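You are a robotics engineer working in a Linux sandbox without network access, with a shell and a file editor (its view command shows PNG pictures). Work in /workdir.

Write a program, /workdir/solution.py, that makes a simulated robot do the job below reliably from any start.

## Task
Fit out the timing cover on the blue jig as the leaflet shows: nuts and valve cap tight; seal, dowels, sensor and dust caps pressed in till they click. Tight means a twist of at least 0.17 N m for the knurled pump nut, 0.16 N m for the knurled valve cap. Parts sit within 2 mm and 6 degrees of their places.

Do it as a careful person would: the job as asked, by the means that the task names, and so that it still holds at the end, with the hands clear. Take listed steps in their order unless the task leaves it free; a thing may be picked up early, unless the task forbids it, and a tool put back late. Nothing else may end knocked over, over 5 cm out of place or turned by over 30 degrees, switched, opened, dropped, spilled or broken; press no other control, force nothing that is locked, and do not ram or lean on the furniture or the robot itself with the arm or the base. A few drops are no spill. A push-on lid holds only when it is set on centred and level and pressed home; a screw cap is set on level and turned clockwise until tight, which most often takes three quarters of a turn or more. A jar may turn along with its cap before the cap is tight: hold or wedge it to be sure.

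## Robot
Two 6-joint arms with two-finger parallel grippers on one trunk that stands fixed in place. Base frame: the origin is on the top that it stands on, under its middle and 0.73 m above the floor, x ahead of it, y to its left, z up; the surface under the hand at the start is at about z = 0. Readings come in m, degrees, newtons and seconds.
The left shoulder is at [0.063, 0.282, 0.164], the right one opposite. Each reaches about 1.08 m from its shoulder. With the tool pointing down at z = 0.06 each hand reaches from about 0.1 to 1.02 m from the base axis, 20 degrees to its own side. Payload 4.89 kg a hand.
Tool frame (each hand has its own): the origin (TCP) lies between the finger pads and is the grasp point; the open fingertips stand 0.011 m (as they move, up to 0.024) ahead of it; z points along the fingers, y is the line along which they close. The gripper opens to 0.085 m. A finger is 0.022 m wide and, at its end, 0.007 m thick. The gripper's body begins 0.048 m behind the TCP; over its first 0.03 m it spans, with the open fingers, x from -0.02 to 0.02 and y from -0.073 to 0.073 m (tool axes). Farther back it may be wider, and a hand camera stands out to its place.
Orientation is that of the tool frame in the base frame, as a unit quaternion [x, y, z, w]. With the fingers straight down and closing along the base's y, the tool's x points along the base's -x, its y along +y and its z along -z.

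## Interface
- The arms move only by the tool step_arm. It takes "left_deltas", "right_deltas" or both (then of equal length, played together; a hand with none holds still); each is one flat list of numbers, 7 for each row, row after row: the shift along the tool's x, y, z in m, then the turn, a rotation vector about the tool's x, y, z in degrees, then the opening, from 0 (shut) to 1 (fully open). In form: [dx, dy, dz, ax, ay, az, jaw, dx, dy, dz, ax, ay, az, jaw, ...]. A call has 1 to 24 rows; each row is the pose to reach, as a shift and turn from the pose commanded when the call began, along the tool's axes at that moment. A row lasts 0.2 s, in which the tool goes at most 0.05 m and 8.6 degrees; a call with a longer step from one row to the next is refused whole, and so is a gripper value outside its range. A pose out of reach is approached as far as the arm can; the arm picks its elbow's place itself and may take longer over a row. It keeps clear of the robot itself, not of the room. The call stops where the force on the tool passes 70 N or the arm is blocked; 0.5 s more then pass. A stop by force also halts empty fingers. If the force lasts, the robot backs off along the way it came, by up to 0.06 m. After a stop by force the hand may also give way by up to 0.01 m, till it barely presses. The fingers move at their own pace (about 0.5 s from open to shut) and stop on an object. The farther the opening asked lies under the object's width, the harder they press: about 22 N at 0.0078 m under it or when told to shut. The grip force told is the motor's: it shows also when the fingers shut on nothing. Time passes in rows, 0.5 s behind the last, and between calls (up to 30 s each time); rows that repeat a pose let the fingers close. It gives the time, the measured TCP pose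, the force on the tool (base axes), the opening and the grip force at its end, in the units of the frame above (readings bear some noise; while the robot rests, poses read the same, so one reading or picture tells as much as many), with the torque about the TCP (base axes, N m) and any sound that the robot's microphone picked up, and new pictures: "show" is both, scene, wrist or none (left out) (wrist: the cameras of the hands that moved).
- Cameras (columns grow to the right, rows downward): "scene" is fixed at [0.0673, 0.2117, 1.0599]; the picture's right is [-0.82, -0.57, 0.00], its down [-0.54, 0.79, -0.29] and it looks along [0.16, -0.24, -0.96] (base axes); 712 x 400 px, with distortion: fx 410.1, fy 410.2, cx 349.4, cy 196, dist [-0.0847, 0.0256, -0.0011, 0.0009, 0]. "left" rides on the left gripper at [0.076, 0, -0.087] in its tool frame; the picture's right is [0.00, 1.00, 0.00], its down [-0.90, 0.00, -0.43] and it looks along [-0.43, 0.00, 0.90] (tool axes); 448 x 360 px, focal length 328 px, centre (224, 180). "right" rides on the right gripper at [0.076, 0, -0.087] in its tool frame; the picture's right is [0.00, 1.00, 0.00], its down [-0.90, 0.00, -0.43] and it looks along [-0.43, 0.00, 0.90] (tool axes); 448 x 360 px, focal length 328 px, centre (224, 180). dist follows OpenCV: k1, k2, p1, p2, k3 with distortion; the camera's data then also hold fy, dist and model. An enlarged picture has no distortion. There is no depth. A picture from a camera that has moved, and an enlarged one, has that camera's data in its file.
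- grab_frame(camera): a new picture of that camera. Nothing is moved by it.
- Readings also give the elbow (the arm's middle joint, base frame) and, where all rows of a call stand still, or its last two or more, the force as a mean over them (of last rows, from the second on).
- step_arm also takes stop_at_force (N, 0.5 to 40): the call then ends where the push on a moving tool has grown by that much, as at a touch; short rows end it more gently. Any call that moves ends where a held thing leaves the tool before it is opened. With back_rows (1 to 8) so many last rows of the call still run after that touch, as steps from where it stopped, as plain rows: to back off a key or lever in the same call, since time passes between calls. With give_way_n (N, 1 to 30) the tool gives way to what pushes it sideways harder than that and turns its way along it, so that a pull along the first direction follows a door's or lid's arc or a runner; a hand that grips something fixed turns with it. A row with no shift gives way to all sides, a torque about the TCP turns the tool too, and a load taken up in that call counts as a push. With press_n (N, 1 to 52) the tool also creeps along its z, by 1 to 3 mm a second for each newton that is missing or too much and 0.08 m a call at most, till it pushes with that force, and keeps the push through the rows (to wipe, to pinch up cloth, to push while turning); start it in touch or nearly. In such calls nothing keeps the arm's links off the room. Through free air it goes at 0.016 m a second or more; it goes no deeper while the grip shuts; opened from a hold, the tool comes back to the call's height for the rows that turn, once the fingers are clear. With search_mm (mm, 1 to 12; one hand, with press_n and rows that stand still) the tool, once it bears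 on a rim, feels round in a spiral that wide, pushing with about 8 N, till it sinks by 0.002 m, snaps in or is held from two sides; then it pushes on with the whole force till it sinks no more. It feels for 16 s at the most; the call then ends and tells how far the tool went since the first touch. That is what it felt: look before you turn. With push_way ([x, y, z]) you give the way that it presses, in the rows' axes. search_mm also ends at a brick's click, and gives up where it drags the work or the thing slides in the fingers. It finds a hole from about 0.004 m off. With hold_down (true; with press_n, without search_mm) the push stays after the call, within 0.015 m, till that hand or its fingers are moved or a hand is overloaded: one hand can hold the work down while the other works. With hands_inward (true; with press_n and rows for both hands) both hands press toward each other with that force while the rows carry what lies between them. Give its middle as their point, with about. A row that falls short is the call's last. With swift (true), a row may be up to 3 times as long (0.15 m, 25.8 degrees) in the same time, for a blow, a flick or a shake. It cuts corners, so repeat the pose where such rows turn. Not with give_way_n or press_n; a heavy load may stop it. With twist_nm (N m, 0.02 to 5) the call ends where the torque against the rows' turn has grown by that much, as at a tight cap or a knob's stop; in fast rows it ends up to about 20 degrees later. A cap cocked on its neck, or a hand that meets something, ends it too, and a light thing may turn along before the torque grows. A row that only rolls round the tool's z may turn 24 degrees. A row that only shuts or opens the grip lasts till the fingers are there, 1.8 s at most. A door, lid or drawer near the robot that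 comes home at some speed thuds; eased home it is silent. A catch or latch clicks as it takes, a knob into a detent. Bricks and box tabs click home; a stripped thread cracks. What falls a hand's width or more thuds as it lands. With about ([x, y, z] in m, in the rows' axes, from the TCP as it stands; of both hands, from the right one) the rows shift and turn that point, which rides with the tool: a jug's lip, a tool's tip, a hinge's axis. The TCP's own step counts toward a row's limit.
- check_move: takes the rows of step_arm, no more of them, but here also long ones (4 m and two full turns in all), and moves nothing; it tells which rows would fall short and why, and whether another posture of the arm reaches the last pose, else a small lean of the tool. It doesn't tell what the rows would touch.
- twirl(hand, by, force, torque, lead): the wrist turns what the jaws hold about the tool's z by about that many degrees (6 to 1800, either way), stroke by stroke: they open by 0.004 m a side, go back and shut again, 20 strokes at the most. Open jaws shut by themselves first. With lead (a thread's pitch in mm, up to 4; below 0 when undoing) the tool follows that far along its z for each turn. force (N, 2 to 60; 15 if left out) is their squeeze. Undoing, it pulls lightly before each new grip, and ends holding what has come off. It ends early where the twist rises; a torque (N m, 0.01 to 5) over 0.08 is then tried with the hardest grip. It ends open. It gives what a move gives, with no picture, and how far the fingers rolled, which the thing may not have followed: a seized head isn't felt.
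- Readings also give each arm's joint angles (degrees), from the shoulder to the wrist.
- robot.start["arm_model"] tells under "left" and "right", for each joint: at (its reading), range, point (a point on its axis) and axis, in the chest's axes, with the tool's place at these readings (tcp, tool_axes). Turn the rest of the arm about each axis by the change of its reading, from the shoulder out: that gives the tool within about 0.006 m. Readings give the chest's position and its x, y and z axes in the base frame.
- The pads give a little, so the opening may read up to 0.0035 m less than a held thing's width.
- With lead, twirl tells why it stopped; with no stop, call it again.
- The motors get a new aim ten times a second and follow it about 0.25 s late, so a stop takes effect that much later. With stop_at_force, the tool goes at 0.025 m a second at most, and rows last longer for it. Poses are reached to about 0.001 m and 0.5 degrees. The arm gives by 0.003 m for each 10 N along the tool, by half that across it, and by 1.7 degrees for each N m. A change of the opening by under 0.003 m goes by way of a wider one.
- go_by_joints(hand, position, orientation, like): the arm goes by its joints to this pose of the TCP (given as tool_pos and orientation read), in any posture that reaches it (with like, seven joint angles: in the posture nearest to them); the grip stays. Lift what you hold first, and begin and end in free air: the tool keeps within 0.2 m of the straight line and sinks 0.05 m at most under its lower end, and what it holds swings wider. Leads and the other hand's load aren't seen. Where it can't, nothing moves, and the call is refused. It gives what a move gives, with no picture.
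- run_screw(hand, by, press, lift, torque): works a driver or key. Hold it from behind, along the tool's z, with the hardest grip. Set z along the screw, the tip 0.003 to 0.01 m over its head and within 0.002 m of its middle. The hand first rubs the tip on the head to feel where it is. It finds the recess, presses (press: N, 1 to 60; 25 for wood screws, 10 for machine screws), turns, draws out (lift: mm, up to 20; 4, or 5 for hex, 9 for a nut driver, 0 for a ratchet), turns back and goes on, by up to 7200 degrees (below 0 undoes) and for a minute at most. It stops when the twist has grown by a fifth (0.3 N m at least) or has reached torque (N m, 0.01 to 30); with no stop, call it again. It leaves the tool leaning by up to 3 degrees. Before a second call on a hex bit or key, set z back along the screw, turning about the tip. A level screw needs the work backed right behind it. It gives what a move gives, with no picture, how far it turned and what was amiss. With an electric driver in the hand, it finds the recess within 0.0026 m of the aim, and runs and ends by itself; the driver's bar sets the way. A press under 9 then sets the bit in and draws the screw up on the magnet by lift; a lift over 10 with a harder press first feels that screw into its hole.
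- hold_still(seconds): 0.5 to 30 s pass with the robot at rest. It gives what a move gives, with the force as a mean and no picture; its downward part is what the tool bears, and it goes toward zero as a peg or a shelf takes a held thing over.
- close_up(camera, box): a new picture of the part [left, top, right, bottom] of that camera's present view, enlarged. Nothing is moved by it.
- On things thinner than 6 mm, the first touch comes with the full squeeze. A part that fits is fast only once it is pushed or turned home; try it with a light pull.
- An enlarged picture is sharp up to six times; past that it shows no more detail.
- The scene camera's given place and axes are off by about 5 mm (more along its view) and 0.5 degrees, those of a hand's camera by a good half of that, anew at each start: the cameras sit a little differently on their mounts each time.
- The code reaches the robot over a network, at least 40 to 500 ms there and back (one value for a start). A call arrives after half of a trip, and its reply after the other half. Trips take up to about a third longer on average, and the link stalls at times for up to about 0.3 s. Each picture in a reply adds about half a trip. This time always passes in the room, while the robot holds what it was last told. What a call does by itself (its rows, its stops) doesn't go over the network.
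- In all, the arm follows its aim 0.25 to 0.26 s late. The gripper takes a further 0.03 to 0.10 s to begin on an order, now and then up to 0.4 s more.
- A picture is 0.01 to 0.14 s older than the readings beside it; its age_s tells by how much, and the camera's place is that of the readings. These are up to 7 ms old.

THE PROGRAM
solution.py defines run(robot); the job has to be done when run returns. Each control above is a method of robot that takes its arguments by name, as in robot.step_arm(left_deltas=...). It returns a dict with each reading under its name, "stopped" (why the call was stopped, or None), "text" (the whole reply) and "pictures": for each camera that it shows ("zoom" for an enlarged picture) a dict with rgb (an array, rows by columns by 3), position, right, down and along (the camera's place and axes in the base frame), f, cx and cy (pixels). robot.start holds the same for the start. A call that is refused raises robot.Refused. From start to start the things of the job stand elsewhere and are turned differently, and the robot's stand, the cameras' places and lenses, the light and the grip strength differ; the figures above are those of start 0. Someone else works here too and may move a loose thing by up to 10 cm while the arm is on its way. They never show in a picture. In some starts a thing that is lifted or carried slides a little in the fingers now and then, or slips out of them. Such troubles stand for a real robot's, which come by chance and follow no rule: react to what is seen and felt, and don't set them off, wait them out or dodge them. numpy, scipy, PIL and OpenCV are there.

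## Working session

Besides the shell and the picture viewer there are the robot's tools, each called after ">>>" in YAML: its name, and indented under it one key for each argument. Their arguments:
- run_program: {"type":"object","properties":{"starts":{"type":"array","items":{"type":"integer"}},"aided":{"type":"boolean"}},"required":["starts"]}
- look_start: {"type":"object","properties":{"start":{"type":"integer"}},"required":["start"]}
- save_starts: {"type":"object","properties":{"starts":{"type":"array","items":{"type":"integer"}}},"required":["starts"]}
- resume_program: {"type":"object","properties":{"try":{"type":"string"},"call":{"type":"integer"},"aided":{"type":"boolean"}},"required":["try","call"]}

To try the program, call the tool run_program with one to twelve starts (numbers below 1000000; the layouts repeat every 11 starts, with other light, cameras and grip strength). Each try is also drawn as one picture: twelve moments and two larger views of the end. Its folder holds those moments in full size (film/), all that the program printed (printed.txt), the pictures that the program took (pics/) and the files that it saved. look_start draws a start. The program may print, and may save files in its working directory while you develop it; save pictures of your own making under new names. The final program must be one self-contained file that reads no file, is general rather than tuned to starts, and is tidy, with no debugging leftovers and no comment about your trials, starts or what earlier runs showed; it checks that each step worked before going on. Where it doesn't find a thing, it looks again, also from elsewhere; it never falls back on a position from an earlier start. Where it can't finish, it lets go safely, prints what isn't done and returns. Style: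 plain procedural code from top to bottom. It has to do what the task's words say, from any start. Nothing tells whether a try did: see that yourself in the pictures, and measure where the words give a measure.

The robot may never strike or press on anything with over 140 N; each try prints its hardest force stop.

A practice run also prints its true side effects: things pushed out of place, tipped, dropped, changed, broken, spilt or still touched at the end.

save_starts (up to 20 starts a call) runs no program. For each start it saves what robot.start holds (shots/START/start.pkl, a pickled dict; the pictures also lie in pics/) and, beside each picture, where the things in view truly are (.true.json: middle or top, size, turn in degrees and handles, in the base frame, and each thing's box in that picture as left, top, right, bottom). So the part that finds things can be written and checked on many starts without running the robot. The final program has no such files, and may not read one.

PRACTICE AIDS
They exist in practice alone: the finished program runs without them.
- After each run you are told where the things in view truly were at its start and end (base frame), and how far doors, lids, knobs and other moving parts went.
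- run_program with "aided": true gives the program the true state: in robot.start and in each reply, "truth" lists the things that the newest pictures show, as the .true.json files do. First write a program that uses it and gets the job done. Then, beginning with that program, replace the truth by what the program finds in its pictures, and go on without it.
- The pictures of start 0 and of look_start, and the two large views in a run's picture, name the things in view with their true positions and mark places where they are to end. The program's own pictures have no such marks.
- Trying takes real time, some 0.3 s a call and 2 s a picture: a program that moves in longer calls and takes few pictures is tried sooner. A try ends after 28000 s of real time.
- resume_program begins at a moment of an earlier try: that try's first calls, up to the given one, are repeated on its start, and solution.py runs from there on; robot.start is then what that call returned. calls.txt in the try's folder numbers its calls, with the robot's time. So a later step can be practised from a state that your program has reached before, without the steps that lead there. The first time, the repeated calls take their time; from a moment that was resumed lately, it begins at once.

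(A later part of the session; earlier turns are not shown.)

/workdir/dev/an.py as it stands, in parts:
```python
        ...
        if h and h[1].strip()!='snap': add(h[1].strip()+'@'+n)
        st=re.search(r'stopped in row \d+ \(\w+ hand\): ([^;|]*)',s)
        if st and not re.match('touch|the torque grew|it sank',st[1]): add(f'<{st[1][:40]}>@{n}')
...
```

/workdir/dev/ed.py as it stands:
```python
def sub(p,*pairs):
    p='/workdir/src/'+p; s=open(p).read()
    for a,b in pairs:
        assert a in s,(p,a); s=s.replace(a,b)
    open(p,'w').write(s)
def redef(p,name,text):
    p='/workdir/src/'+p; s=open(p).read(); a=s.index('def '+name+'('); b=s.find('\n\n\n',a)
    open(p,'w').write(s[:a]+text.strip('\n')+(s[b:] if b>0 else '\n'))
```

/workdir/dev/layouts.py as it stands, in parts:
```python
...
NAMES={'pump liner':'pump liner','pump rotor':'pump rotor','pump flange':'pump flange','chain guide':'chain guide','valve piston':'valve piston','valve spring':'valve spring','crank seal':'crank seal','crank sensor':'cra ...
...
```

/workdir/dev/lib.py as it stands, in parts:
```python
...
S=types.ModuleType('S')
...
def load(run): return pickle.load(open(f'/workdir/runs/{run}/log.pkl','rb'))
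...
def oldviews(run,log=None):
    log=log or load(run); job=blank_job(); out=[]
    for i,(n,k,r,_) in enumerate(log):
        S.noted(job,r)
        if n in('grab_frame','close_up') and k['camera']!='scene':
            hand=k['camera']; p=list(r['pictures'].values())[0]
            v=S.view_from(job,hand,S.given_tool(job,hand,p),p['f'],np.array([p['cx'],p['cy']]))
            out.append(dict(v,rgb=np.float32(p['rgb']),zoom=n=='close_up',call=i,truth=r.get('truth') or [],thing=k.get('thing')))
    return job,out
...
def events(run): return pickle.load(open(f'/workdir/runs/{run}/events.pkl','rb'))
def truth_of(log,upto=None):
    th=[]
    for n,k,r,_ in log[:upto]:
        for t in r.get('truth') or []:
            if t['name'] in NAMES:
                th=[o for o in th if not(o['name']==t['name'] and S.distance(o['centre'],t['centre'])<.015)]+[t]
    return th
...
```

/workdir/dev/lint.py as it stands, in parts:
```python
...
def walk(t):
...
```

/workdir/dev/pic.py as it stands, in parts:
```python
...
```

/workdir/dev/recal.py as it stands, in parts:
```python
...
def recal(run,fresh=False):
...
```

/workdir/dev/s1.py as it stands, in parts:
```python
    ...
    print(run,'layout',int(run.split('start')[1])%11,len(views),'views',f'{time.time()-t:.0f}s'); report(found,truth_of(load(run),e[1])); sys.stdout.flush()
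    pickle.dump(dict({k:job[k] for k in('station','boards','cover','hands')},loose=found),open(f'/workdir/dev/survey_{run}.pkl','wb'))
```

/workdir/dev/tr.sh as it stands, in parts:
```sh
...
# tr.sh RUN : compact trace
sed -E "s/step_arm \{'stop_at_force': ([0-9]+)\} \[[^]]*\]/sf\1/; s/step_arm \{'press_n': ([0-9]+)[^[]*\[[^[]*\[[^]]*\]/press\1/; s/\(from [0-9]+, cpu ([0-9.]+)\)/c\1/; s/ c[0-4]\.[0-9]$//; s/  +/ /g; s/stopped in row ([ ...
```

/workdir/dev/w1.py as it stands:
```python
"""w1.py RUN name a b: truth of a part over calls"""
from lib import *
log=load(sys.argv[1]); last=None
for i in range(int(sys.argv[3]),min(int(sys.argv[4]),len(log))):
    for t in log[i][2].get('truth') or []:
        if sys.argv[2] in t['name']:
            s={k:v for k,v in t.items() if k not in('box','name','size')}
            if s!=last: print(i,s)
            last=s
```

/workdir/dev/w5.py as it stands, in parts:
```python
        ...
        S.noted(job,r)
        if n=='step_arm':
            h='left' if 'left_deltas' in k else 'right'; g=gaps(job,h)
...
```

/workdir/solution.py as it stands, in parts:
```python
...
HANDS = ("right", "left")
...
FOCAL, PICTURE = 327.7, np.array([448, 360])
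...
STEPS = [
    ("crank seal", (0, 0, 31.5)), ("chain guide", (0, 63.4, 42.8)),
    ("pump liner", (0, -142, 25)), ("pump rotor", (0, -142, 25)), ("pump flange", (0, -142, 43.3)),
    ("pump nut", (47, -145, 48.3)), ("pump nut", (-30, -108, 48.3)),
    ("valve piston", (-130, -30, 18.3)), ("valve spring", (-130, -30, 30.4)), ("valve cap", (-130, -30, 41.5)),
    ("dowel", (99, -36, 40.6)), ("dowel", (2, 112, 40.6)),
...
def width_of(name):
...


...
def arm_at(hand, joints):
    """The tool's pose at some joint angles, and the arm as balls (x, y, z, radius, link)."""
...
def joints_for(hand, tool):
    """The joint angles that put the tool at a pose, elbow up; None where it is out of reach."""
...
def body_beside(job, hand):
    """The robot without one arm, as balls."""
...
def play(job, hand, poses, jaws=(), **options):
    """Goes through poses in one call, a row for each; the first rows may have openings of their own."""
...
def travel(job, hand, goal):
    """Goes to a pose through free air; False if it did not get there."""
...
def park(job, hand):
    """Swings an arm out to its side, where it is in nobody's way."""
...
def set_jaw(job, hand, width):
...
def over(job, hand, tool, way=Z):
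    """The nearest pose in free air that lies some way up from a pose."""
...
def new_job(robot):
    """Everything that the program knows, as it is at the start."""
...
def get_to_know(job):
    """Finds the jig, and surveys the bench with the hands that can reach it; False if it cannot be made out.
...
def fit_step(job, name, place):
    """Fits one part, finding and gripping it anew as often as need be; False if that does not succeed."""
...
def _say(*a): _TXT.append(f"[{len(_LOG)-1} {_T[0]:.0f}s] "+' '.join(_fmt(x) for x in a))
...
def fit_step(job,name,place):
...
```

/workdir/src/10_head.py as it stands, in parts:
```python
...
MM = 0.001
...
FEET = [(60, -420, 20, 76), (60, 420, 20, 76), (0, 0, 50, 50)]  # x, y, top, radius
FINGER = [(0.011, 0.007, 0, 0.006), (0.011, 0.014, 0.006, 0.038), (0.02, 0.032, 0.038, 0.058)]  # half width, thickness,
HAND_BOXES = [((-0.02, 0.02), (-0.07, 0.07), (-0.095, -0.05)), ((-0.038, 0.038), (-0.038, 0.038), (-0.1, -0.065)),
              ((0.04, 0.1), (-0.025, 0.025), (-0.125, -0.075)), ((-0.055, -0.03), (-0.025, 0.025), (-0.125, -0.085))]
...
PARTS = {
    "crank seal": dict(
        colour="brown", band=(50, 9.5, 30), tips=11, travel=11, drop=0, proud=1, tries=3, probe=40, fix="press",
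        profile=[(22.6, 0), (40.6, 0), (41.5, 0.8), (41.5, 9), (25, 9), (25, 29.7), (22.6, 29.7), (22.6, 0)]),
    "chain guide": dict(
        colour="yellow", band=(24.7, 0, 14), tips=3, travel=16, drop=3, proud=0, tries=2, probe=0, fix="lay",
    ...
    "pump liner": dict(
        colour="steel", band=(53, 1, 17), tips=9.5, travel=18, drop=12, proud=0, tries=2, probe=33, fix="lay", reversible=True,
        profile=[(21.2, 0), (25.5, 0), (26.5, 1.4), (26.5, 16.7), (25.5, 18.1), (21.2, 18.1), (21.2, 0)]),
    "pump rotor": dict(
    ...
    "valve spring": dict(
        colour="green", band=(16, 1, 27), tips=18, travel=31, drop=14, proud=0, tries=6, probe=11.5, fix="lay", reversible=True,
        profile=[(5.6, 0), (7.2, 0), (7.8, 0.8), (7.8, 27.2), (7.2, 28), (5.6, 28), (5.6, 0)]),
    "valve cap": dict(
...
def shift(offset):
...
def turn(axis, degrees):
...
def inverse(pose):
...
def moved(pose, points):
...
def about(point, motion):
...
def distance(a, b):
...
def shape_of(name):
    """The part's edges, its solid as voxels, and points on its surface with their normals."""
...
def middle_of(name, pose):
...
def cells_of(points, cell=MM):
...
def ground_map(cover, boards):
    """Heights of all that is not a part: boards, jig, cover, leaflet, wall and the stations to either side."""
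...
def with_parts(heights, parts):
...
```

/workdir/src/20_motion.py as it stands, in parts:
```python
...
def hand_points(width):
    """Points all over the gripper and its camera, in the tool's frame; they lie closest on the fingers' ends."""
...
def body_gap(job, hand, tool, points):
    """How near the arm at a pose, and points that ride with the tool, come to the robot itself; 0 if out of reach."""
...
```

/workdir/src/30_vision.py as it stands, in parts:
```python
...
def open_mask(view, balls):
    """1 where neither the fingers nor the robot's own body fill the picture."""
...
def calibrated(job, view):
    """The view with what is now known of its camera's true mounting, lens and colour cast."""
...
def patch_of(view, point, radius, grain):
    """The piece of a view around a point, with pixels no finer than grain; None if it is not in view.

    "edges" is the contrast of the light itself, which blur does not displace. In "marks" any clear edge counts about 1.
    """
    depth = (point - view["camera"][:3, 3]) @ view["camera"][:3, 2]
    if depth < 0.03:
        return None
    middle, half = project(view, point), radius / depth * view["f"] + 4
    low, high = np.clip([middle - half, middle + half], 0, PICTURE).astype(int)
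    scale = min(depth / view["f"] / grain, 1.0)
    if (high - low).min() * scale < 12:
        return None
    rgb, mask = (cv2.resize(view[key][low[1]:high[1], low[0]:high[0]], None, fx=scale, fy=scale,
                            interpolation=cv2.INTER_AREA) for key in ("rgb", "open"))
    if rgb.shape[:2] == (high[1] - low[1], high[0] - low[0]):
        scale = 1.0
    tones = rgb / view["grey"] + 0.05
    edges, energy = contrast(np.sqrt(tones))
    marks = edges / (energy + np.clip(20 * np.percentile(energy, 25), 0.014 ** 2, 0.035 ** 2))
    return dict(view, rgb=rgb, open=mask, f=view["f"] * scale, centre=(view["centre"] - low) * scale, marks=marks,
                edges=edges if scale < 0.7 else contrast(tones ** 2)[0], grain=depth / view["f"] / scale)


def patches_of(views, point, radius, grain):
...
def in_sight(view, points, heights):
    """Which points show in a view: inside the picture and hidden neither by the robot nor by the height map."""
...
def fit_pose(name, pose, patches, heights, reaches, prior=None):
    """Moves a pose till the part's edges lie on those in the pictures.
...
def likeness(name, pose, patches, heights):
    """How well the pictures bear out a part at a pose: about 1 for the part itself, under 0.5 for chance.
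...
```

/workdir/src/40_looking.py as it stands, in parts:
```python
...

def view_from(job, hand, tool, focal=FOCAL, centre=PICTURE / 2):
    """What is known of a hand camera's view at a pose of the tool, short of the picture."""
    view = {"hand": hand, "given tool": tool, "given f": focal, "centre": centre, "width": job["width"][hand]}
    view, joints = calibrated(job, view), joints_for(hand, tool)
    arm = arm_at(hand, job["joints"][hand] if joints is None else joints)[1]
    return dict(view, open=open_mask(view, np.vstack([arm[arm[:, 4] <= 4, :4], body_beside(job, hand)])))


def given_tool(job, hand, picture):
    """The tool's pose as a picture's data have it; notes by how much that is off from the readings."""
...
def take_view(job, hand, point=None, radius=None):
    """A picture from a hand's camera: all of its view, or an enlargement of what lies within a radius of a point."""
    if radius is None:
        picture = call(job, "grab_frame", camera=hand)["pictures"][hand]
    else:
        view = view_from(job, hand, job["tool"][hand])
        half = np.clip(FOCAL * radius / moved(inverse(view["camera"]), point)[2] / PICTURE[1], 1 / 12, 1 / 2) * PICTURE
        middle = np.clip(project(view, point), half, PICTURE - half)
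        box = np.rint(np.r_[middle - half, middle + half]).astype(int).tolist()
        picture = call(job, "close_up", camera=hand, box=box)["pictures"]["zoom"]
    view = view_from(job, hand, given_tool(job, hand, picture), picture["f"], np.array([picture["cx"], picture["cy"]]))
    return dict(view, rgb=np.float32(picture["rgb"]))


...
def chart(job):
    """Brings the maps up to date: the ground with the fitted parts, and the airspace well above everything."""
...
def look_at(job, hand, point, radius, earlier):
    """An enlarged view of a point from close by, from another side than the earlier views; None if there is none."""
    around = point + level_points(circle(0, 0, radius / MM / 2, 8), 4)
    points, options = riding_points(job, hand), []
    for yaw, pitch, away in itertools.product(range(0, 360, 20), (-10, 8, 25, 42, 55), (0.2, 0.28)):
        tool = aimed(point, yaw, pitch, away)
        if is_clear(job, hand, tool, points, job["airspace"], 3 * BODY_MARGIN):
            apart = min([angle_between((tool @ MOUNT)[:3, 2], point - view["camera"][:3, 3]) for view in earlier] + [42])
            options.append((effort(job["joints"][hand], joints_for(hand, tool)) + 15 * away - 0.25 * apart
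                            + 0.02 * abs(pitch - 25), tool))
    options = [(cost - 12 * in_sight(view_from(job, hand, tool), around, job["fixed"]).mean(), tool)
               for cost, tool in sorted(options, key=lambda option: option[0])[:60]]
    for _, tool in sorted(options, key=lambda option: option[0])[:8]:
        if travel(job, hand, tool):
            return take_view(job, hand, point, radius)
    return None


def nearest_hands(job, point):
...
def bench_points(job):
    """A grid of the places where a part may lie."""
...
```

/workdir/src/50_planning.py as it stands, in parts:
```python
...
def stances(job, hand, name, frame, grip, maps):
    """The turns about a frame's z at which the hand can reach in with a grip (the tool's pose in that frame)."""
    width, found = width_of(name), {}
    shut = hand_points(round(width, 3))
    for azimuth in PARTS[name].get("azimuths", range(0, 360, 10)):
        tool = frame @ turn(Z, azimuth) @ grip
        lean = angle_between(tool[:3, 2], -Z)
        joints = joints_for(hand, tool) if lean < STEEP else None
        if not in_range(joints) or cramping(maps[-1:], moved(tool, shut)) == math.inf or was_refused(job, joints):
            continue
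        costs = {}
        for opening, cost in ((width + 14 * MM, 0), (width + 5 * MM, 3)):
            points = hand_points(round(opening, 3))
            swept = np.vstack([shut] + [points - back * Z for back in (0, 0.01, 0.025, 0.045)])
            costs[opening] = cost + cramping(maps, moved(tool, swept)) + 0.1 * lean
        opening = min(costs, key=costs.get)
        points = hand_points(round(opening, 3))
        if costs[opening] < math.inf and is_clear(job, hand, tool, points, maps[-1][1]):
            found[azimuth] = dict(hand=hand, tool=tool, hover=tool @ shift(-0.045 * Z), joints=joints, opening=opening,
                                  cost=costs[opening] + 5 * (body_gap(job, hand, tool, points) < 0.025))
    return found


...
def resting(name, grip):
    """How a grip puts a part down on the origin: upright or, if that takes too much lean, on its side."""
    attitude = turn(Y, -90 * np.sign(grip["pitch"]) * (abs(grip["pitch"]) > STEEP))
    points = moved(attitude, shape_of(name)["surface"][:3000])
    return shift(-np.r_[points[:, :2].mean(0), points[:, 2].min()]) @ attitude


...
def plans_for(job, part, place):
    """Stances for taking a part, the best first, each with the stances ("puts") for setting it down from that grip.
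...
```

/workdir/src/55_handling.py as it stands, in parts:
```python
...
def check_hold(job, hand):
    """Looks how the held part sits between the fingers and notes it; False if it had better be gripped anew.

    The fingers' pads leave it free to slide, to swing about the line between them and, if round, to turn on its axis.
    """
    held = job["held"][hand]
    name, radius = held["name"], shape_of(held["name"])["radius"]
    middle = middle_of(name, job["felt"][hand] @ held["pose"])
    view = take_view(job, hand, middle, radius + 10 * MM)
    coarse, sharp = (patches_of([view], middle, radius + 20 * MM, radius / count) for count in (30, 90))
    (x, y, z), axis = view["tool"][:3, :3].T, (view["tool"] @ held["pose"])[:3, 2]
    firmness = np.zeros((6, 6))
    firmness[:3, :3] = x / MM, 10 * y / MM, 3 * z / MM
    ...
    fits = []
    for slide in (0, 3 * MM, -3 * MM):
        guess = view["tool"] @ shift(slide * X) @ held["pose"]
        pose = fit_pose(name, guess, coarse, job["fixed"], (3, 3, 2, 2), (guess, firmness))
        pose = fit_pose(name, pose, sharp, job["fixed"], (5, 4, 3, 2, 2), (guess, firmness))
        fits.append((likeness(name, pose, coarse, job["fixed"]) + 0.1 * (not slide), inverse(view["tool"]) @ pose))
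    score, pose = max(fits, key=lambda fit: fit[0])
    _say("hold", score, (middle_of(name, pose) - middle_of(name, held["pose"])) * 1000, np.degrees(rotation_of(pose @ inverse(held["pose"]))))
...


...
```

```bash
cd /workdir && awk -F'[][ ]' '$2>=184 && $2<=286' runs/014_start48/trace.txt | grep -v -e plans_for -e "stop_at_force': 4" -e "stop_at_force': 12" -e "stop_at_force': 10" | sed "s/step_arm //; s/'stop_at_force'/saf/; s/stopped in row//; s/(right hand)//; s/'push_way.*\]}//" | cut -c1-330 ; cd dev; python w1.py 014_start48 liner 195 286 | sed "s/'centre'//; s/'foot_top_z'//"
```

```text
[184 309s] feel_top left chain guide [{}] -> 0.0006 (from 180, cpu 0.2)
[184 309s] install <plan left pitch0 grip0.0 cost3.7 put3.2 drop0.0 stroke0> -> True (from 166, cpu 0.7)
[184 309s] fit_step chain guide [0, 63.4000, 42.8000] -> True (from 153, cpu 4.1)
[184 309s] >> fit_step pump liner [0, -142, 25]
[196 329s] inspect <pump liner 0.80 [347.1, -411.5, 24.0] T0.0> -> <pump liner 0.77 [347.0, -412.0, 24.1] T0.0> (from 185, cpu 3.6)
[203 345s] pick_up <pump liner 0.77 [347.0, -412.0, 24.1] T0.0> <plan right pitch0 grip0.8 cost1.5 put0.5 drop0.01 stroke10> -> True (from 200, cpu 0.1)
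[207 351s] hold 0.6126 [-0.0, -0.0, -0.3] [0.0, 0.5, 0.3]
[207 351s] check_hold right -> True (from 207, cpu 0.1)
[208 353s]    {saf: 3} [350.8, -234.5, 74.9] F [0.1, -0.5, -1.3] Tz -0.0400 w 0.0525 
[209 355s]    {saf: 3} [351.3, -235.1, 72.8] F [0.3, -0.3, -0.4] Tz 0.0100 w 0.0525  5 : touch
[209 355s] stop [2.0, 0.1, 8.1]
[211 359s]    {saf: 3} [348.6, -235.7, 72.5] F [0.6, 0.2, 0.7] Tz 0.0200 w 0.0525  5 : touch
[211 359s] stop [-0.7, -0.5, 7.8]
[213 362s]    {saf: 3} [349.3, -235.8, 72.3] F [0.7, 0.5, 0.1] Tz -0.0300 w 0.0525  5 : touch
[213 362s] stop [-0.0, -0.6, 7.6]
[214 365s]    {'press_n': 10, 'push_way': [0.0001772009840205903, 3.6217707624707774e-05, 0.999999983644 [348.5, -233.5, 66.6] F [-0.4, 0.3, -0.2] Tz 0.0000 w 0.0516 the right tool went since the first touch: [-0.0009, 0.002, -0.0053] |  6 : it sank and bears again, or is held from two sides; the commanded pose is now the measur
[214 365s] searched [-0.8, 1.7, 1.9]
[216 369s]    {saf: 3} [349.1, -234.4, 69.5] F [-1.7, -0.9, -0.7] Tz 0.0300 w 0.0516  8 : touch
[216 369s] stop [-0.2, 0.8, 4.8]
[217 385s]    {'press_n': 10, 'push_way': [-0.0013433426284341996, -0.002312103488086524, 0.999996424797 [348.6, -233.3, 66.4] F [-2.1, -0.4, 1.0] Tz -0.0200 w 0.0510 the right tool went since the first touch: [-0.0003, 0.0012, -0.0028] |  6 : it sank and bears again, or is held from two sides; the commanded pose is now the meas
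[217 385s] searched [-0.7, 1.9, 1.7]
[217 385s] set_in right {} -> False (from 208, cpu 0.1)
[219 388s] hold 0.5087 [1.7, -0.0, 0.1] [-0.1, -3.6, 2.6]
[219 388s] check_hold right -> True (from 219, cpu 0.2)
[219 388s] install <plan right pitch0 grip0.8 cost1.5 put0.5 drop0.01 stroke10> -> False (from 204, cpu 0.6)
[223 398s]    {saf: 2} [340.2, -401.1, 50.3] F [-0.3, 0.7, -1.1] Tz 0.0100 w 0.0510  9 : touch
[225 402s] put_down <plan right pitch0 grip0.8 cost1.5 put0.5 drop0.01 stroke10> -> None (from 220, cpu 0.5)
[231 408s] inspect <pump liner 1.00 [340.3, -400.5, 29.7] T0.1> -> <pump liner 0.84 [339.6, -405.6, 24.1] T0.0> (from 226, cpu 1.3)
[238 423s] pick_up <pump liner 0.84 [339.6, -405.6, 24.1] T0.0> <plan right pitch0 grip0.8 cost1.5 put0.5 drop0.01 stroke80> -> True (from 235, cpu 0.1)
[242 428s] hold 0.5527 [-0.1, -0.0, -0.1] [-0.1, -0.3, -0.4]
[242 428s] check_hold right -> True (from 242, cpu 0.1)
[243 431s]    {saf: 3} [350.1, -235.3, 76.7] F [0.0, 0.2, -1.5] Tz -0.0300 w 0.0524 
[244 432s]    {saf: 3} [350.4, -234.0, 73.2] F [-0.4, 1.0, 0.2] Tz -0.0200 w 0.0524  4 : touch
[244 432s] stop [0.6, 0.7, 7.9]
[246 436s]    {saf: 3} [349.6, -234.3, 73.1] F [0.2, -1.1, -0.4] Tz -0.0100 w 0.0524  6 : touch
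[246 436s] stop [-0.2, 0.4, 7.8]
[248 440s]    {saf: 3} [349.0, -235.1, 73.3] F [-0.1, 0.1, 0.6] Tz -0.0400 w 0.0524  5 : touch
[248 440s] stop [-0.8, -0.4, 8.0]
[249 444s]    {'press_n': 10, 'push_way': [5.3562549445136254e-06, -6.093412124121821e-05, 0.99999999812 [351.3, -234.2, 68.3] F [1.0, 1.6, 0.5] Tz 0.0300 w 0.0517 the right tool went since the first touch: [0.0021, 0.0005, -0.0039] |  6 : it sank and bears again, or is held from two sides; the commanded pose is now the measured
[249 444s] searched [1.5, 0.5, 3.0]
[251 449s]    {saf: 3} [351.0, -234.2, 68.1] F [2.0, 0.5, -1.2] Tz 0.0300 w 0.0517  10 : touch
[251 449s] stop [1.2, 0.5, 2.8]
[252 455s]    {'press_n': 10, 'push_way': [-0.001228463170348307, -0.0007214697730563603, 0.999998985179 [351.0, -233.8, 67.6] F [0.6, -1.0, 1.3] Tz 0.0100 w 0.0517 the right tool went since the first touch: [0.0002, 0.0005, -0.0005] |  6 : it sank and bears again, or is held from two sides; the commanded pose is now the measure
[252 455s] searched [1.2, 0.9, 2.3]
[252 455s] set_in right {} -> False (from 243, cpu 0.1)
[254 458s] hold 0.4160 [-1.6, -0.0, -0.0] [0.0, 4.2, 3.7]
[254 458s] check_hold right -> False (from 254, cpu 0.1)
[254 458s] install <plan right pitch0 grip0.8 cost1.5 put0.5 drop0.01 stroke80> -> False (from 239, cpu 0.4)
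[258 467s]    {saf: 2} [360.1, -400.1, 53.7] F [-0.5, 0.6, -0.5] Tz 0.0100 w 0.0517  6 : touch
[260 471s] put_down <plan right pitch0 grip0.8 cost1.5 put0.5 drop0.01 stroke80> -> None (from 255, cpu 0.5)
[266 477s] inspect <pump liner 1.00 [359.8, -400.1, 32.4] T0.0> -> <pump liner 0.77 [353.1, -398.5, 24.1] T0.0> (from 261, cpu 1.3)
[273 492s] pick_up <pump liner 0.77 [353.1, -398.5, 24.1] T0.0> <plan right pitch0 grip0.8 cost1.4 put0.5 drop0.01 stroke20> -> True (from 270, cpu 0.1)
[277 498s] hold 0.8058 [-0.4, -0.0, -0.1] [0.2, -0.0, 5.9]
[277 498s] check_hold right -> True (from 277, cpu 0.1)
[278 500s]    {saf: 3} [349.9, -235.5, 76.9] F [-0.4, -0.5, -0.1] Tz 0.0300 w 0.0515 
[279 504s]    {saf: 3} [349.5, -235.4, 64.7] F [-0.1, 0.1, -0.8] Tz -0.0100 w 0.0515 
[279 504s] stop [0.2, -0.3, -0.3]
[279 504s] set_in right {} -> True (from 278, cpu 0.0)
[285 514s]    {saf: 3} [349.4, -234.8, 65.8] F [0.1, 0.6, 0.7] Tz 0.0300 w 0.0328  13 : touch
[285 514s] top 0.0255
[286 517s] feel_top right pump liner [{} ..18] -> 0.0000 (from 282, cpu 0.1)
[286 517s] install <plan right pitch0 grip0.8 cost1.4 put0.5 drop0.01 stroke20> -> True (from 274, cpu 0.5)
[286 517s] fit_step pump liner [0, -142, 25] -> True (from 185, cpu 12.2)
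[286 517s] >> fit_step pump rotor [0, -142, 25]
195 {: [0.347, -0.412, 0.024], 'yaw': 9.0, 'tilt': 0, : [0.015, 0.033]}
203 {: [0.349, -0.413, 0.083], 'yaw': 9.0, 'tilt': 0, : [0.073, 0.092]}
204 {: [0.349, -0.413, 0.082], 'yaw': 9.0, 'tilt': 0, : [0.073, 0.092]}
205 {: [0.349, -0.233, 0.081], 'yaw': 69.0, 'tilt': 0, : [0.071, 0.09]}
206 {: [0.35, -0.236, 0.059], 'yaw': 69.0, 'tilt': 0, : [0.05, 0.068]}
208 {: [0.351, -0.235, 0.054], 'yaw': 69.0, 'tilt': 0, : [0.045, 0.064]}
209 {: [0.351, -0.235, 0.052], 'yaw': 69.0, 'tilt': 0, : [0.043, 0.061]}
210 {: [0.349, -0.236, 0.055], 'yaw': 69.0, 'tilt': 0, : [0.046, 0.064]}
211 {: [0.349, -0.236, 0.052], 'yaw': 69.0, 'tilt': 0, : [0.043, 0.061]}
212 {: [0.35, -0.236, 0.055], 'yaw': 69.0, 'tilt': 0, : [0.046, 0.064]}
213 {: [0.349, -0.236, 0.052], 'yaw': 69.0, 'tilt': 1, : [0.042, 0.062]}
214 {: [0.349, -0.234, 0.047], 'yaw': 72.0, 'tilt': 17, : [0.028, 0.067]}
215 {: [0.35, -0.236, 0.056], 'yaw': 73.0, 'tilt': 17, : [0.037, 0.076]}
216 {: [0.35, -0.235, 0.05], 'yaw': 73.0, 'tilt': 17, : [0.031, 0.07]}
217 {: [0.349, -0.234, 0.047], 'yaw': 71.0, 'tilt': 17, : [0.027, 0.066]}
218 {: [0.349, -0.234, 0.082], 'yaw': 71.0, 'tilt': 17, : [0.062, 0.101]}
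221 {: [0.339, -0.401, 0.08], 'yaw': 34.0, 'tilt': 17, : [0.061, 0.1]}
222 {: [0.341, -0.401, 0.045], 'yaw': 33.0, 'tilt': 17, : [0.026, 0.065]}
223 {: [0.34, -0.402, 0.031], 'yaw': 33.0, 'tilt': 16, : [0.012, 0.05]}
224 {: [0.34, -0.406, 0.024], 'yaw': 34.0, 'tilt': 0, : [0.015, 0.033]}
238 {: [0.339, -0.406, 0.081], 'yaw': 34.0, 'tilt': 0, : [0.072, 0.091]}
240 {: [0.351, -0.233, 0.086], 'yaw': 49.0, 'tilt': 1, : [0.076, 0.095]}
241 {: [0.348, -0.235, 0.06], 'yaw': 49.0, 'tilt': 0, : [0.051, 0.069]}
242 {: [0.348, -0.235, 0.06], 'yaw': 49.0, 'tilt': 0, : [0.051, 0.07]}
243 {: [0.349, -0.235, 0.055], 'yaw': 49.0, 'tilt': 0, : [0.046, 0.065]}
244 {: [0.35, -0.234, 0.052], 'yaw': 49.0, 'tilt': 1, : [0.043, 0.061]}
245 {: [0.349, -0.234, 0.055], 'yaw': 49.0, 'tilt': 1, : [0.046, 0.065]}
246 {: [0.349, -0.234, 0.052], 'yaw': 49.0, 'tilt': 0, : [0.043, 0.061]}
247 {: [0.348, -0.235, 0.055], 'yaw': 49.0, 'tilt': 0, : [0.045, 0.064]}
248 {: [0.348, -0.235, 0.052], 'yaw': 49.0, 'tilt': 1, : [0.042, 0.062]}
249 {: [0.35, -0.235, 0.048], 'yaw': 55.0, 'tilt': 21, : [0.026, 0.07]}
250 {: [0.348, -0.236, 0.056], 'yaw': 56.0, 'tilt': 22, : [0.034, 0.078]}
251 {: [0.349, -0.235, 0.048], 'yaw': 56.0, 'tilt': 22, : [0.025, 0.07]}
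252 {: [0.349, -0.235, 0.047], 'yaw': 57.0, 'tilt': 22, : [0.025, 0.069]}
253 {: [0.349, -0.234, 0.09], 'yaw': 57.0, 'tilt': 22, : [0.068, 0.112]}
256 {: [0.357, -0.399, 0.08], 'yaw': 26.0, 'tilt': 22, : [0.058, 0.102]}
257 {: [0.359, -0.401, 0.044], 'yaw': 26.0, 'tilt': 22, : [0.022, 0.066]}
258 {: [0.358, -0.4, 0.033], 'yaw': 26.0, 'tilt': 21, : [0.011, 0.055]}
259 {: [0.353, -0.399, 0.024], 'yaw': 24.0, 'tilt': 0, : [0.015, 0.033]}
273 {: [0.353, -0.398, 0.081], 'yaw': 24.0, 'tilt': 0, : [0.072, 0.09]}
275 {: [0.349, -0.232, 0.09], 'yaw': 53.0, 'tilt': 0, : [0.081, 0.099]}
276 {: [0.349, -0.234, 0.059], 'yaw': 53.0, 'tilt': 0, : [0.05, 0.069]}
278 {: [0.349, -0.235, 0.056], 'yaw': 53.0, 'tilt': 0, : [0.047, 0.065]}
279 {: [0.349, -0.235, 0.043], 'yaw': 53.0, 'tilt': 0, : [0.034, 0.053]}
280 {: [0.349, -0.235, 0.034], 'yaw': 56.0, 'tilt': 0, : [0.024, 0.043]}
285 {: [0.349, -0.235, 0.033], 'yaw': 56.0, 'tilt': 0, : [0.024, 0.043]}
```

```bash
cd /workdir && for r in runs/014_start*; do [ -f $r/trace.txt ] && awk -v r=${r#runs/014_start} '/>> fit_step/{if(n!="")printf " |"; n=$6; show=($6=="liner"||$6=="flange"||$6=="guide"||$6=="seal"); if(show) printf " %s", n; else n=""} show&&($3=="stop"||$3=="searched"){s=$0; sub(/.*\] (stop|searched) /,"",s); gsub(/[][ ]/,"",s); printf " %s%s", ($3=="stop"?"":"S"), s} END{print "  <"r}' $r/trace.txt; done
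```

```text
 seal 0.0,-0.5,-0.5 | guide 0.2,0.1,0.2 | liner 0.6,-1.0,7.7 1.1,-0.2,7.7 0.2,-0.3,7.7 S-1.8,2.4,-0.5 | flange 0.2,-0.4,15.2 -0.5,1.1,20.7 0.2,-0.6,19.4 S-0.4,0.1,-0.7 |  <44
 seal 0.1,-0.2,8.9 -0.5,-0.0,-1.1 | guide -0.4,0.2,14.7 -0.3,0.2,14.5 0.2,0.1,0.3 | liner -0.7,-0.7,8.6 0.2,0.4,7.9 -0.2,-0.1,7.9 S1.3,-1.3,2.7 0.2,0.1,5.8 S2.4,-2.0,2.1 0.2,0.1,8.3 -0.6,-0.4,8.2 0.4,0.0,0.9 | flange -0.1,-0.1,0.8 |  <45
 seal 0.3,-0.4,1.2 | guide 0.2,0.2,14.2 -0.7,-0.2,2.0 0.2,-0.2,6.6 S-0.7,-0.4,0.3 | liner -0.7,-0.1,-0.3 | flange 0.0,-0.3,24.7 -0.7,-0.2,23.8 0.1,-0.2,15.3 S-0.1,-0.4,-0.8 |  <46
 seal -0.0,-0.2,-0.1 | guide 0.1,-0.2,15.4 0.3,0.0,1.5 0.3,0.0,9.9 S1.0,0.3,1.2 | liner -0.1,0.8,1.2 | flange 0.5,0.1,-0.1 |  <47
 seal -0.6,-1.1,9.5 -0.6,0.3,9.6 0.0,-0.7,9.4 0.2,0.7,9.7 S0.2,0.2,-1.4 | guide 0.7,-0.5,14.8 -0.1,-0.1,11.7 -0.3,-0.6,14.9 S0.1,0.6,0.1 | liner 2.0,0.1,8.1 -0.7,-0.5,7.8 -0.0,-0.6,7.6 S-0.8,1.7,1.9 -0.2,0.8,4.8 S-0.7,1.9,1.7 0.6,0.7,7.9 -0.2,0.4,7.8 -0.8,-0.4,8.0 S1.5,0.5,3.0 1.2,0.5,2.8 S1.2,0.9,2.3 0.2,-0.3,-0.3 | flange -0.3,-0.7,18.3 1.0,0.3,24.7 -0.4,-0.6,11.6 S-2.0,0.5,-0.7 |  <48
 seal -0.3,0.2,-0.3 | guide 0.5,-0.2,15.3 -0.1,-0.3,0.4 | liner 0.3,-0.7,8.2 -0.6,0.4,8.0 0.2,-0.5,8.3 S-0.8,0.5,-1.0 | flange -0.1,0.2,-0.2 |  <49
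 seal 0.5,-0.2,11.0 -0.6,0.5,11.4 -0.3,-0.8,11.3 0.1,1.2,11.6 S0.1,-0.1,0.3 | guide -0.2,0.5,0.7 | liner 0.0,-0.0,0.0 | flange 0.2,0.5,18.2 -0.2,0.5,-0.0 |  <50
 seal 0.2,0.1,8.9 -0.4,-0.2,-0.3 | guide 0.1,0.3,15.2 -0.4,-0.0,1.7 -0.4,-0.1,15.7 S0.1,0.9,0.9 | liner -0.4,-0.4,-0.4 | flange 0.2,0.7,23.5 0.3,0.1,22.9 0.2,-0.5,23.2 S0.4,1.3,-1.8 |  <51
 seal 0.4,-0.5,-0.2 | guide -0.1,0.0,0.5 | liner -0.2,0.5,0.3 | flange 0.0,0.1,23.6 -0.4,0.1,16.6 -0.6,-0.8,14.9 S0.7,0.9,-1.5 |  <53
 seal -0.2,-0.1,9.6 0.0,0.8,-0.2 | guide 0.2,0.5,0.1 | liner 1.0,0.8,7.7 0.5,-0.4,7.4 0.1,-0.9,7.5 S0.0,-0.3,0.1 | flange 0.5,0.1,17.1 -0.5,-0.0,16.0 -0.0,-0.3,15.3 S-0.5,-0.2,-1.0 |  <54
 seal 0.3,-0.0,-0.4 | guide 0.3,0.2,0.5 | liner -0.5,-0.1,-0.3 | flange 0.2,1.0,19.3 -0.4,0.5,0.0 |  <58
```

```bash
cd /workdir && cat > /tmp/e.py <<'EOF'
import sys; sys.path.insert(0,'/workdir/dev')
from ed import *
sub('10_head.py',('''travel=18, drop=12, proud=0, tries=2, probe=33, fix="lay", reversible=True,
''','''travel=18, drop=12, proud=0, tries=10, probe=33, fix="lay",
        reversible=True,
'''),('''probe=11.5, fix="lay", reversible=True,
        profile=''','''probe=11.5, fix="lay",
        reversible=True, profile='''),
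('''FINGER = [(0.011, 0.007, 0, 0.006), (0.011, 0.014, 0.006, 0.038), (0.02, 0.032, 0.038, 0.058)]  # half width, thickness,
''','''FINGER = [  # half width, thickness, nearest and farthest distance from the tip
    (0.011, 0.007, 0, 0.006), (0.011, 0.014, 0.006, 0.038), (0.02, 0.032, 0.038, 0.058)]
'''))
sub('50_planning.py',('''        for opening, cost in ((width + 14 * MM, 0), (width + 5 * MM, 3)):
''','''        for opening, cost in openings:
'''),('''    shut = hand_points(round(width, 3))
''','''    closed = hand_points(round(width, 3))
    openings = [(width + 14 * MM, 0), (width + 5 * MM, 3)]
    if PARTS[name].get("polished") and abs(frame[2, 2]) < 0.9:
        openings.append((width + 26 * MM, -1))
'''),('moved(tool, shut)','moved(tool, closed)'),('np.vstack([shut] +','np.vstack([closed] +'),
('5 * (body_gap(job, hand, tool, points) < 0.025))','0.6 * max(30 - body_gap(job, hand, tool, points) / MM, 0))'),
('turn(Y, -90 * np.sign','turn(Y, -PARTS[name].get("lies", 90) * np.sign'))
sub('55_handling.py',('''    for slide in (0, 3 * MM, -3 * MM):
        guess = view["tool"] @ shift(slide * X) @ held["pose"]
''','''    for slide, swung in ((0, 0), (3, 0), (-3, 0), (0, 16), (0, -16)):
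        guess = view["tool"] @ shift(slide * MM * X) @ about(0.018 * Z, turn(Y, swung)) @ held["pose"]
'''),('''        fits.append((likeness(name, pose, coarse, job["fixed"]) + 0.1 * (not slide), inverse(view["tool"]) @ pose))
''','''        score = likeness(name, pose, coarse, job["fixed"]) + 0.1 * (slide == swung == 0)
        fits.append((score, inverse(view["tool"]) @ pose))
'''))
EOF
python /tmp/e.py; cd dev; cat > h1.py <<'EOF'
"""replays check_hold and the pick-up look"""
from lib import *
np.set_printoptions(precision=1,suppress=True,linewidth=200)
for run in sys.argv[1:]:
    log=load(run); j0,V=oldviews(run,log); ev=events(run); V={v['call']:v for v in V}; ground=None; out=[]
    for e in ev:
        if e[0] not in('check_hold','pick_up') or e[1] not in V: continue
        job=dict(e[3]); job['offsets']=j0['offsets']
        ground=S.ground_map(job['station'],job['boards']) if ground is None else ground; job['fixed']=S.with_parts(ground,job['fitted'])
        view=S.calibrated(job,V[e[1]]); S.take_view=lambda *a:view
        if e[0]=='check_hold':
            h=e[4][0]; name=job['held'][h]['name']; said=[]; S._say=lambda *a:said.extend(a); r=S.check_hold(job,h)
            m=S.middle_of(name,view['tool']@job['held'][h]['pose']); t=min([t for t in view['truth'] if NAMES.get(t['name'])==name] or [dict(centre=m,tilt=-1)],key=lambda t:S.distance(t['centre'],m))
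            if r!=e[5] or not r or t['tilt']>3: print(run[9:],e[1],name,e[5],'->',r,'%.2f'%said[1],said[2],said[3],'true tilt',t['tilt'],'err',(m-t['centre'])*1000)
        else:
            part,plan=e[4]; name=part['name']; middle,radius=S.middle_of(name,plan['pose']),S.shape_of(name)['radius']
            pa=S.patches_of([view],middle,radius+.01,radius/40); pose=S.fit_pose(name,plan['pose'],pa,job['fixed'],(4,3,2,2),(plan['pose'],np.diag([1/MM,1/MM,50/MM,3000,3000,100])))
            q=S.likeness(name,pose,pa,job['fixed'])/part['score']; there=any(NAMES.get(t['name'])==name and S.distance(t['centre'],middle)<.005 for t in view['truth'])
            if q<.7 or not there or S.distance(S.middle_of(name,pose),middle)>.0012: out.append(f"{e[1]}:{name.split()[-1]} q{q:.2f} d{1000*S.distance(S.middle_of(name,pose),middle):.1f}{'' if there else ' GONE'}")
    print(run[9:],'picks',out)
EOF
(python h1.py 014_start44 014_start45 014_start46 014_start47 014_start48 >/tmp/a 2>&1 & python h1.py 014_start49 014_start50 014_start51 014_start53 014_start54 014_start58 >/tmp/b 2>&1; wait); cat /tmp/a /tmp/b
```

```text
44 picks ['186:liner q1.01 d1.2', '250:flange q1.17 d0.1 GONE']
45 194 pump liner False -> False 0.58 [ 1.6  0.  -0.1] [ 1.  21.1 -7.3] true tilt 23 err [ 0.4 -0.6 -1.6]
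45 picks ['240:rotor q0.69 d0.1', '269:flange q1.15 d0.7 GONE']
46 picks ['270:flange q1.06 d0.4 GONE']
47 picks ['259:flange q0.93 d0.7 GONE', '286:nut q-0.00 d0.8 GONE', '656:piston q0.29 d1.4', '688:piston q0.31 d1.4']
48 219 pump liner True -> False 0.69 [-1.6 -0.  -0.4] [ -0.4 -16.8  -2.8] true tilt 17 err [ 0.3 -0.2 -0.9]
48 254 pump liner False -> False 0.63 [ 1.  -0.  -0.5] [  1.7  21.2 -12.1] true tilt 22 err [ 0.7  0.1 -0. ]
48 picks ['325:flange q0.89 d0.9 GONE']
49 407 pump nut False -> False 0.90 [0.2 0.  0.5] [ 0.   4.4 -2.1] true tilt 4 err [-0.6  0.4  1.2]
49 picks ['343:flange q1.14 d0.3 GONE', '370:flange q1.10 d0.4 GONE']
50 picks ['262:flange q0.93 d0.3 GONE']
51 picks ['269:flange q1.08 d0.9 GONE']
53 picks ['243:flange q1.19 d0.3 GONE']
54 448 valve piston False -> False 0.68 [2.1 0.  0.2] [-0.1  6.3 -1.5] true tilt 0 err [ 0.4 -2.  -0.3]
54 picks ['250:flange q0.97 d0.4 GONE']
58 picks ['254:flange q1.07 d0.2 GONE']
```

```bash
cd /workdir/dev && python pic.py 014_47:656 014_47:688 014_47:703 014_54:448 014_53:412-420; cat > p1.py <<'EOF'
"""plans for fallen parts at random places"""
from recal import *
job,V,ev=recal('014_start49'); e=[e for e in ev if e[0]=='plans_for'][7]; job=dict(e[3],ground=job['ground']); job['loose']=[]; job['refused']=[]; S.chart(job)
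rng=np.random.default_rng(int(sys.argv[1])); name=sys.argv[2]; T=float(sys.argv[3]); out=[]
P=S.bench_points(job); P=P[(P[:,2]<.016)&(P[:,0]>.12)&(P[:,0]<.53)&(P[:,1]>-.56)&(P[:,1]<.35)]
while len(out)<int(sys.argv[4]):
    p=P[rng.integers(len(P))]; yaw=rng.integers(360); A=S.turn(S.Z,yaw)@S.turn(S.Y,T)@S.shift(-S.shape_of(name)['middle']); pts=S.moved(A,S.shape_of(name)['surface'])
    if np.ptp(job['fixed'][S.cells_of(pts+p)])>0: continue
    part=dict(name=name,pose=S.shift(p-pts[:,2].min()*S.Z)@A,score=1,hand=S.nearest_hands(job,p)[0]); job['loose']=[part]; S.chart(job); t=time.time()
    pl=S.plans_for(job,part,dict(S.STEPS)[name]); out.append(1)
    print(np.int32(p*1000),yaw,(pl[0]['hand'][0],pl[0]['grip']['pitch'],round(pl[0]['cost']),round(pl[0]['opening']*1000),len(pl)) if pl else None,'%.0fs'%(time.time()-t),end=' | ',flush=True)
EOF
(python p1.py 1 'valve piston' 100 10 >/tmp/a 2>&1 & python p1.py 2 'dowel' 90 10 >/tmp/b 2>&1; wait); cat /tmp/a; echo; cat /tmp/b
```

```text
[ 320 -539    0] 184 ('r', -90, 65, 34, 4) 4s | [440  60  12] 342 ('l', -75, 66, 34, 37) 6s | [140 -19   0] 51 ('r', -75, 66, 34, 50) 6s | [220 140  14] 297 ('l', -45, 42, 34, 36) 5s | [ 220 -219   12] 147 ('r', 60, 79, 13, 134) 16s | [ 400 -399   14] 197 ('r', -90, 65, 34, 14) 4s | [ 160 -139    0] 9 ('r', -90, 67, 34, 56) 7s | [460 200  14] 118 ('l', -45, 42, 34, 21) 5s | [ 180 -479    0] 109 None 4s | [ 500 -259   12] 73 ('r', 90, 66, 34, 8) 4s | 
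[160 220   0] 107 ('l', 90, 69, 17, 135) 13s | [240 300   0] 216 ('l', 120, 87, 17, 24) 10s | [460 140  14] 262 ('r', -45, 47, 26, 17) 4s | [520 240   0] 67 ('l', -45, 41, 26, 16) 3s | [480 300   0] 19 ('l', -45, 44, 26, 9) 2s | [ 360 -419   14] 98 ('r', -45, 44, 26, 15) 3s | [ 200 -199   12] 236 ('r', -90, 64, 26, 63) 7s | [ 240 -279   12] 202 ('r', 90, 69, 17, 63) 10s | [220 -59  12] 54 ('r', -45, 56, 17, 110) 13s | [ 420 -539    0] 240 ('r', -45, 42, 26, 6) 3s | 
```

View /workdir/pics/a.png

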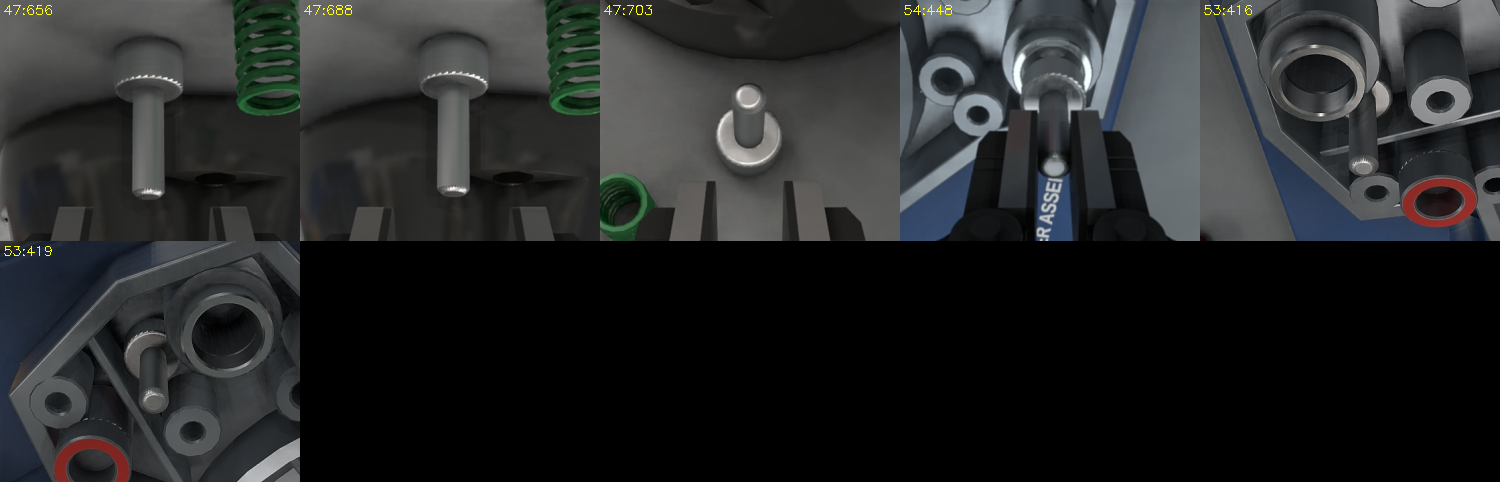

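```bash
cd /workdir && cat > /tmp/e.py <<'EOF'
import sys; sys.path.insert(0,'/workdir/dev')
from ed import *
redef('40_looking.py','view_from','''
def view_from(job, hand, tool, point=None, focal=FOCAL, centre=PICTURE / 2):
    """What is known of a hand camera's view at a pose of the tool, short of the picture.

    If it is meant for one point, no part of the robot that lies beyond that point counts as being in the way.
    """
    view = {"hand": hand, "given tool": tool, "given f": focal, "centre": centre, "width": job["width"][hand]}
    view, joints = calibrated(job, view), joints_for(hand, tool)
    arm, eye = arm_at(hand, job["joints"][hand] if joints is None else joints)[1], view["camera"][:3, 3]
    balls = np.vstack([arm[arm[:, 4] <= 4, :4], body_beside(job, hand)])
    if point is not None:
        balls = balls[np.linalg.norm(balls[:, :3] - eye, axis=1) < distance(point, eye)]
    return dict(view, open=open_mask(view, balls))
''')
sub('40_looking.py',('''    view = view_from(job, hand, given_tool(job, hand, picture), picture["f"], np.array([picture["cx"], picture["cy"]]))
''','''    centre = np.array([picture["cx"], picture["cy"]])
    view = view_from(job, hand, given_tool(job, hand, picture), point, picture["f"], centre)
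'''),('in_sight(view_from(job, hand, tool), around','in_sight(view_from(job, hand, tool, point), around'))
sub('30_vision.py',('''    "edges" is the contrast of the light itself, which blur does not displace. In "marks" any clear edge counts about 1.
''','''    Its "edges" tell just where an edge lies and how strong it is; in its "marks" any clear edge counts about 1.
'''))
EOF
python /tmp/e.py; sed -i "s/v=S.view_from(job,hand,S.given_tool(job,hand,p),p\['f'\]/T=S.given_tool(job,hand,p); v=S.view_from(job,hand,T,S.moved(T@S.MOUNT,.19*S.Z) if n=='close_up' else None,p['f']/" dev/lib.py; grep -n "view_from" src/*.py | cut -c1-140; cat > dev/x5.py <<'EOF'

# practice only: lets each part fall once, to exercise the recovery
def _dev(robot):
    global pick_up
    rng=np.random.default_rng(int(np.asarray(robot.start['pictures']['scene']['rgb']).sum()))
    A=[STEPS[k] for k in (0,1,2,3,4,7)]; B=[STEPS[k] for k in (7,8,9,10,12,13)]
    chosen=A if rng.random()<0.35 else B
    STEPS[:]=chosen+[s for s in STEPS if s not in chosen]
    real,done=pick_up,set()
    def pick_up(job,part,plan):
        ok=real(job,part,plan); name,hand=part['name'],plan['hand']
        if ok and name not in done and 'seat' in plan['puts'][0]:
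            done.add(name); tool=job['tool'][hand]; flat=name in('crank seal','chain guide','pump liner','pump flange')
            share=rng.uniform(.2,.85) if flat or rng.random()<.35 else 0
            at=shift(share*(plan['puts'][0]['tool']-tool)[:3,3]*(1,1,0))@tool
            for _ in range(12):
                a=rng.uniform(0,6.3); goal=over(job,hand,about(at[:3,3],turn((np.cos(a),np.sin(a),0),rng.uniform(0,12) if flat else rng.uniform(30,45)))@at)
                if travel(job,hand,goal): break
            set_jaw(job,hand,width_of(name)+.02); play(job,hand,[job['tool'][hand]]*5); set_jaw(job,hand,0); _say('DROPPED',name,job['tool'][hand])
        return ok
    job=new_job(robot)
    if get_to_know(job):
        for step in chosen: fit_step(job,*step)
    for hand in HANDS: park(job,hand)
EOF
cd dev; python h1.py 014_start47; python lint.py; cd ..; cp solution.py /tmp/sol014.py; ./build.sh dev dev/x5.py; cat build.sh
```

```text
src/40_looking.py:5:def view_from(job, hand, tool, point=None, focal=FOCAL, centre=PICTURE / 2):
src/40_looking.py:33:        view = view_from(job, hand, job["tool"][hand])
src/40_looking.py:39:    view = view_from(job, hand, given_tool(job, hand, picture), point, picture["f"], centre)
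src/40_looking.py:71:    options = [(cost - 12 * in_sight(view_from(job, hand, tool, point), around, job["fixed"]).mean(), tool)
src/40_looking.py:125:            options.append((tool, joints_for(hand, tool), sight_lines(job, view_from(job, hand, tool), targets)))
47 picks ['259:flange q0.93 d0.7 GONE', '286:nut q-0.00 d0.8 GONE']
undefined set()
unused set()
shadow in edges_of {'run'}
shadow in joints_for {'run'}
shadow in stances {'shut'}
long [102, 124, 243, 1117, 1297, 1383, 1438, 1565, 1789]
2127 solution.py
#!/bin/sh
# build.sh [dev [extra.py]] : joins src into solution.py
cd /workdir
cat src/[0-9]*.py > solution.py
[ "$1" = dev ] && cat dev/trace.py $2 >> solution.py
python -c "import ast;ast.parse(open('solution.py').read())" && wc -l solution.py
```

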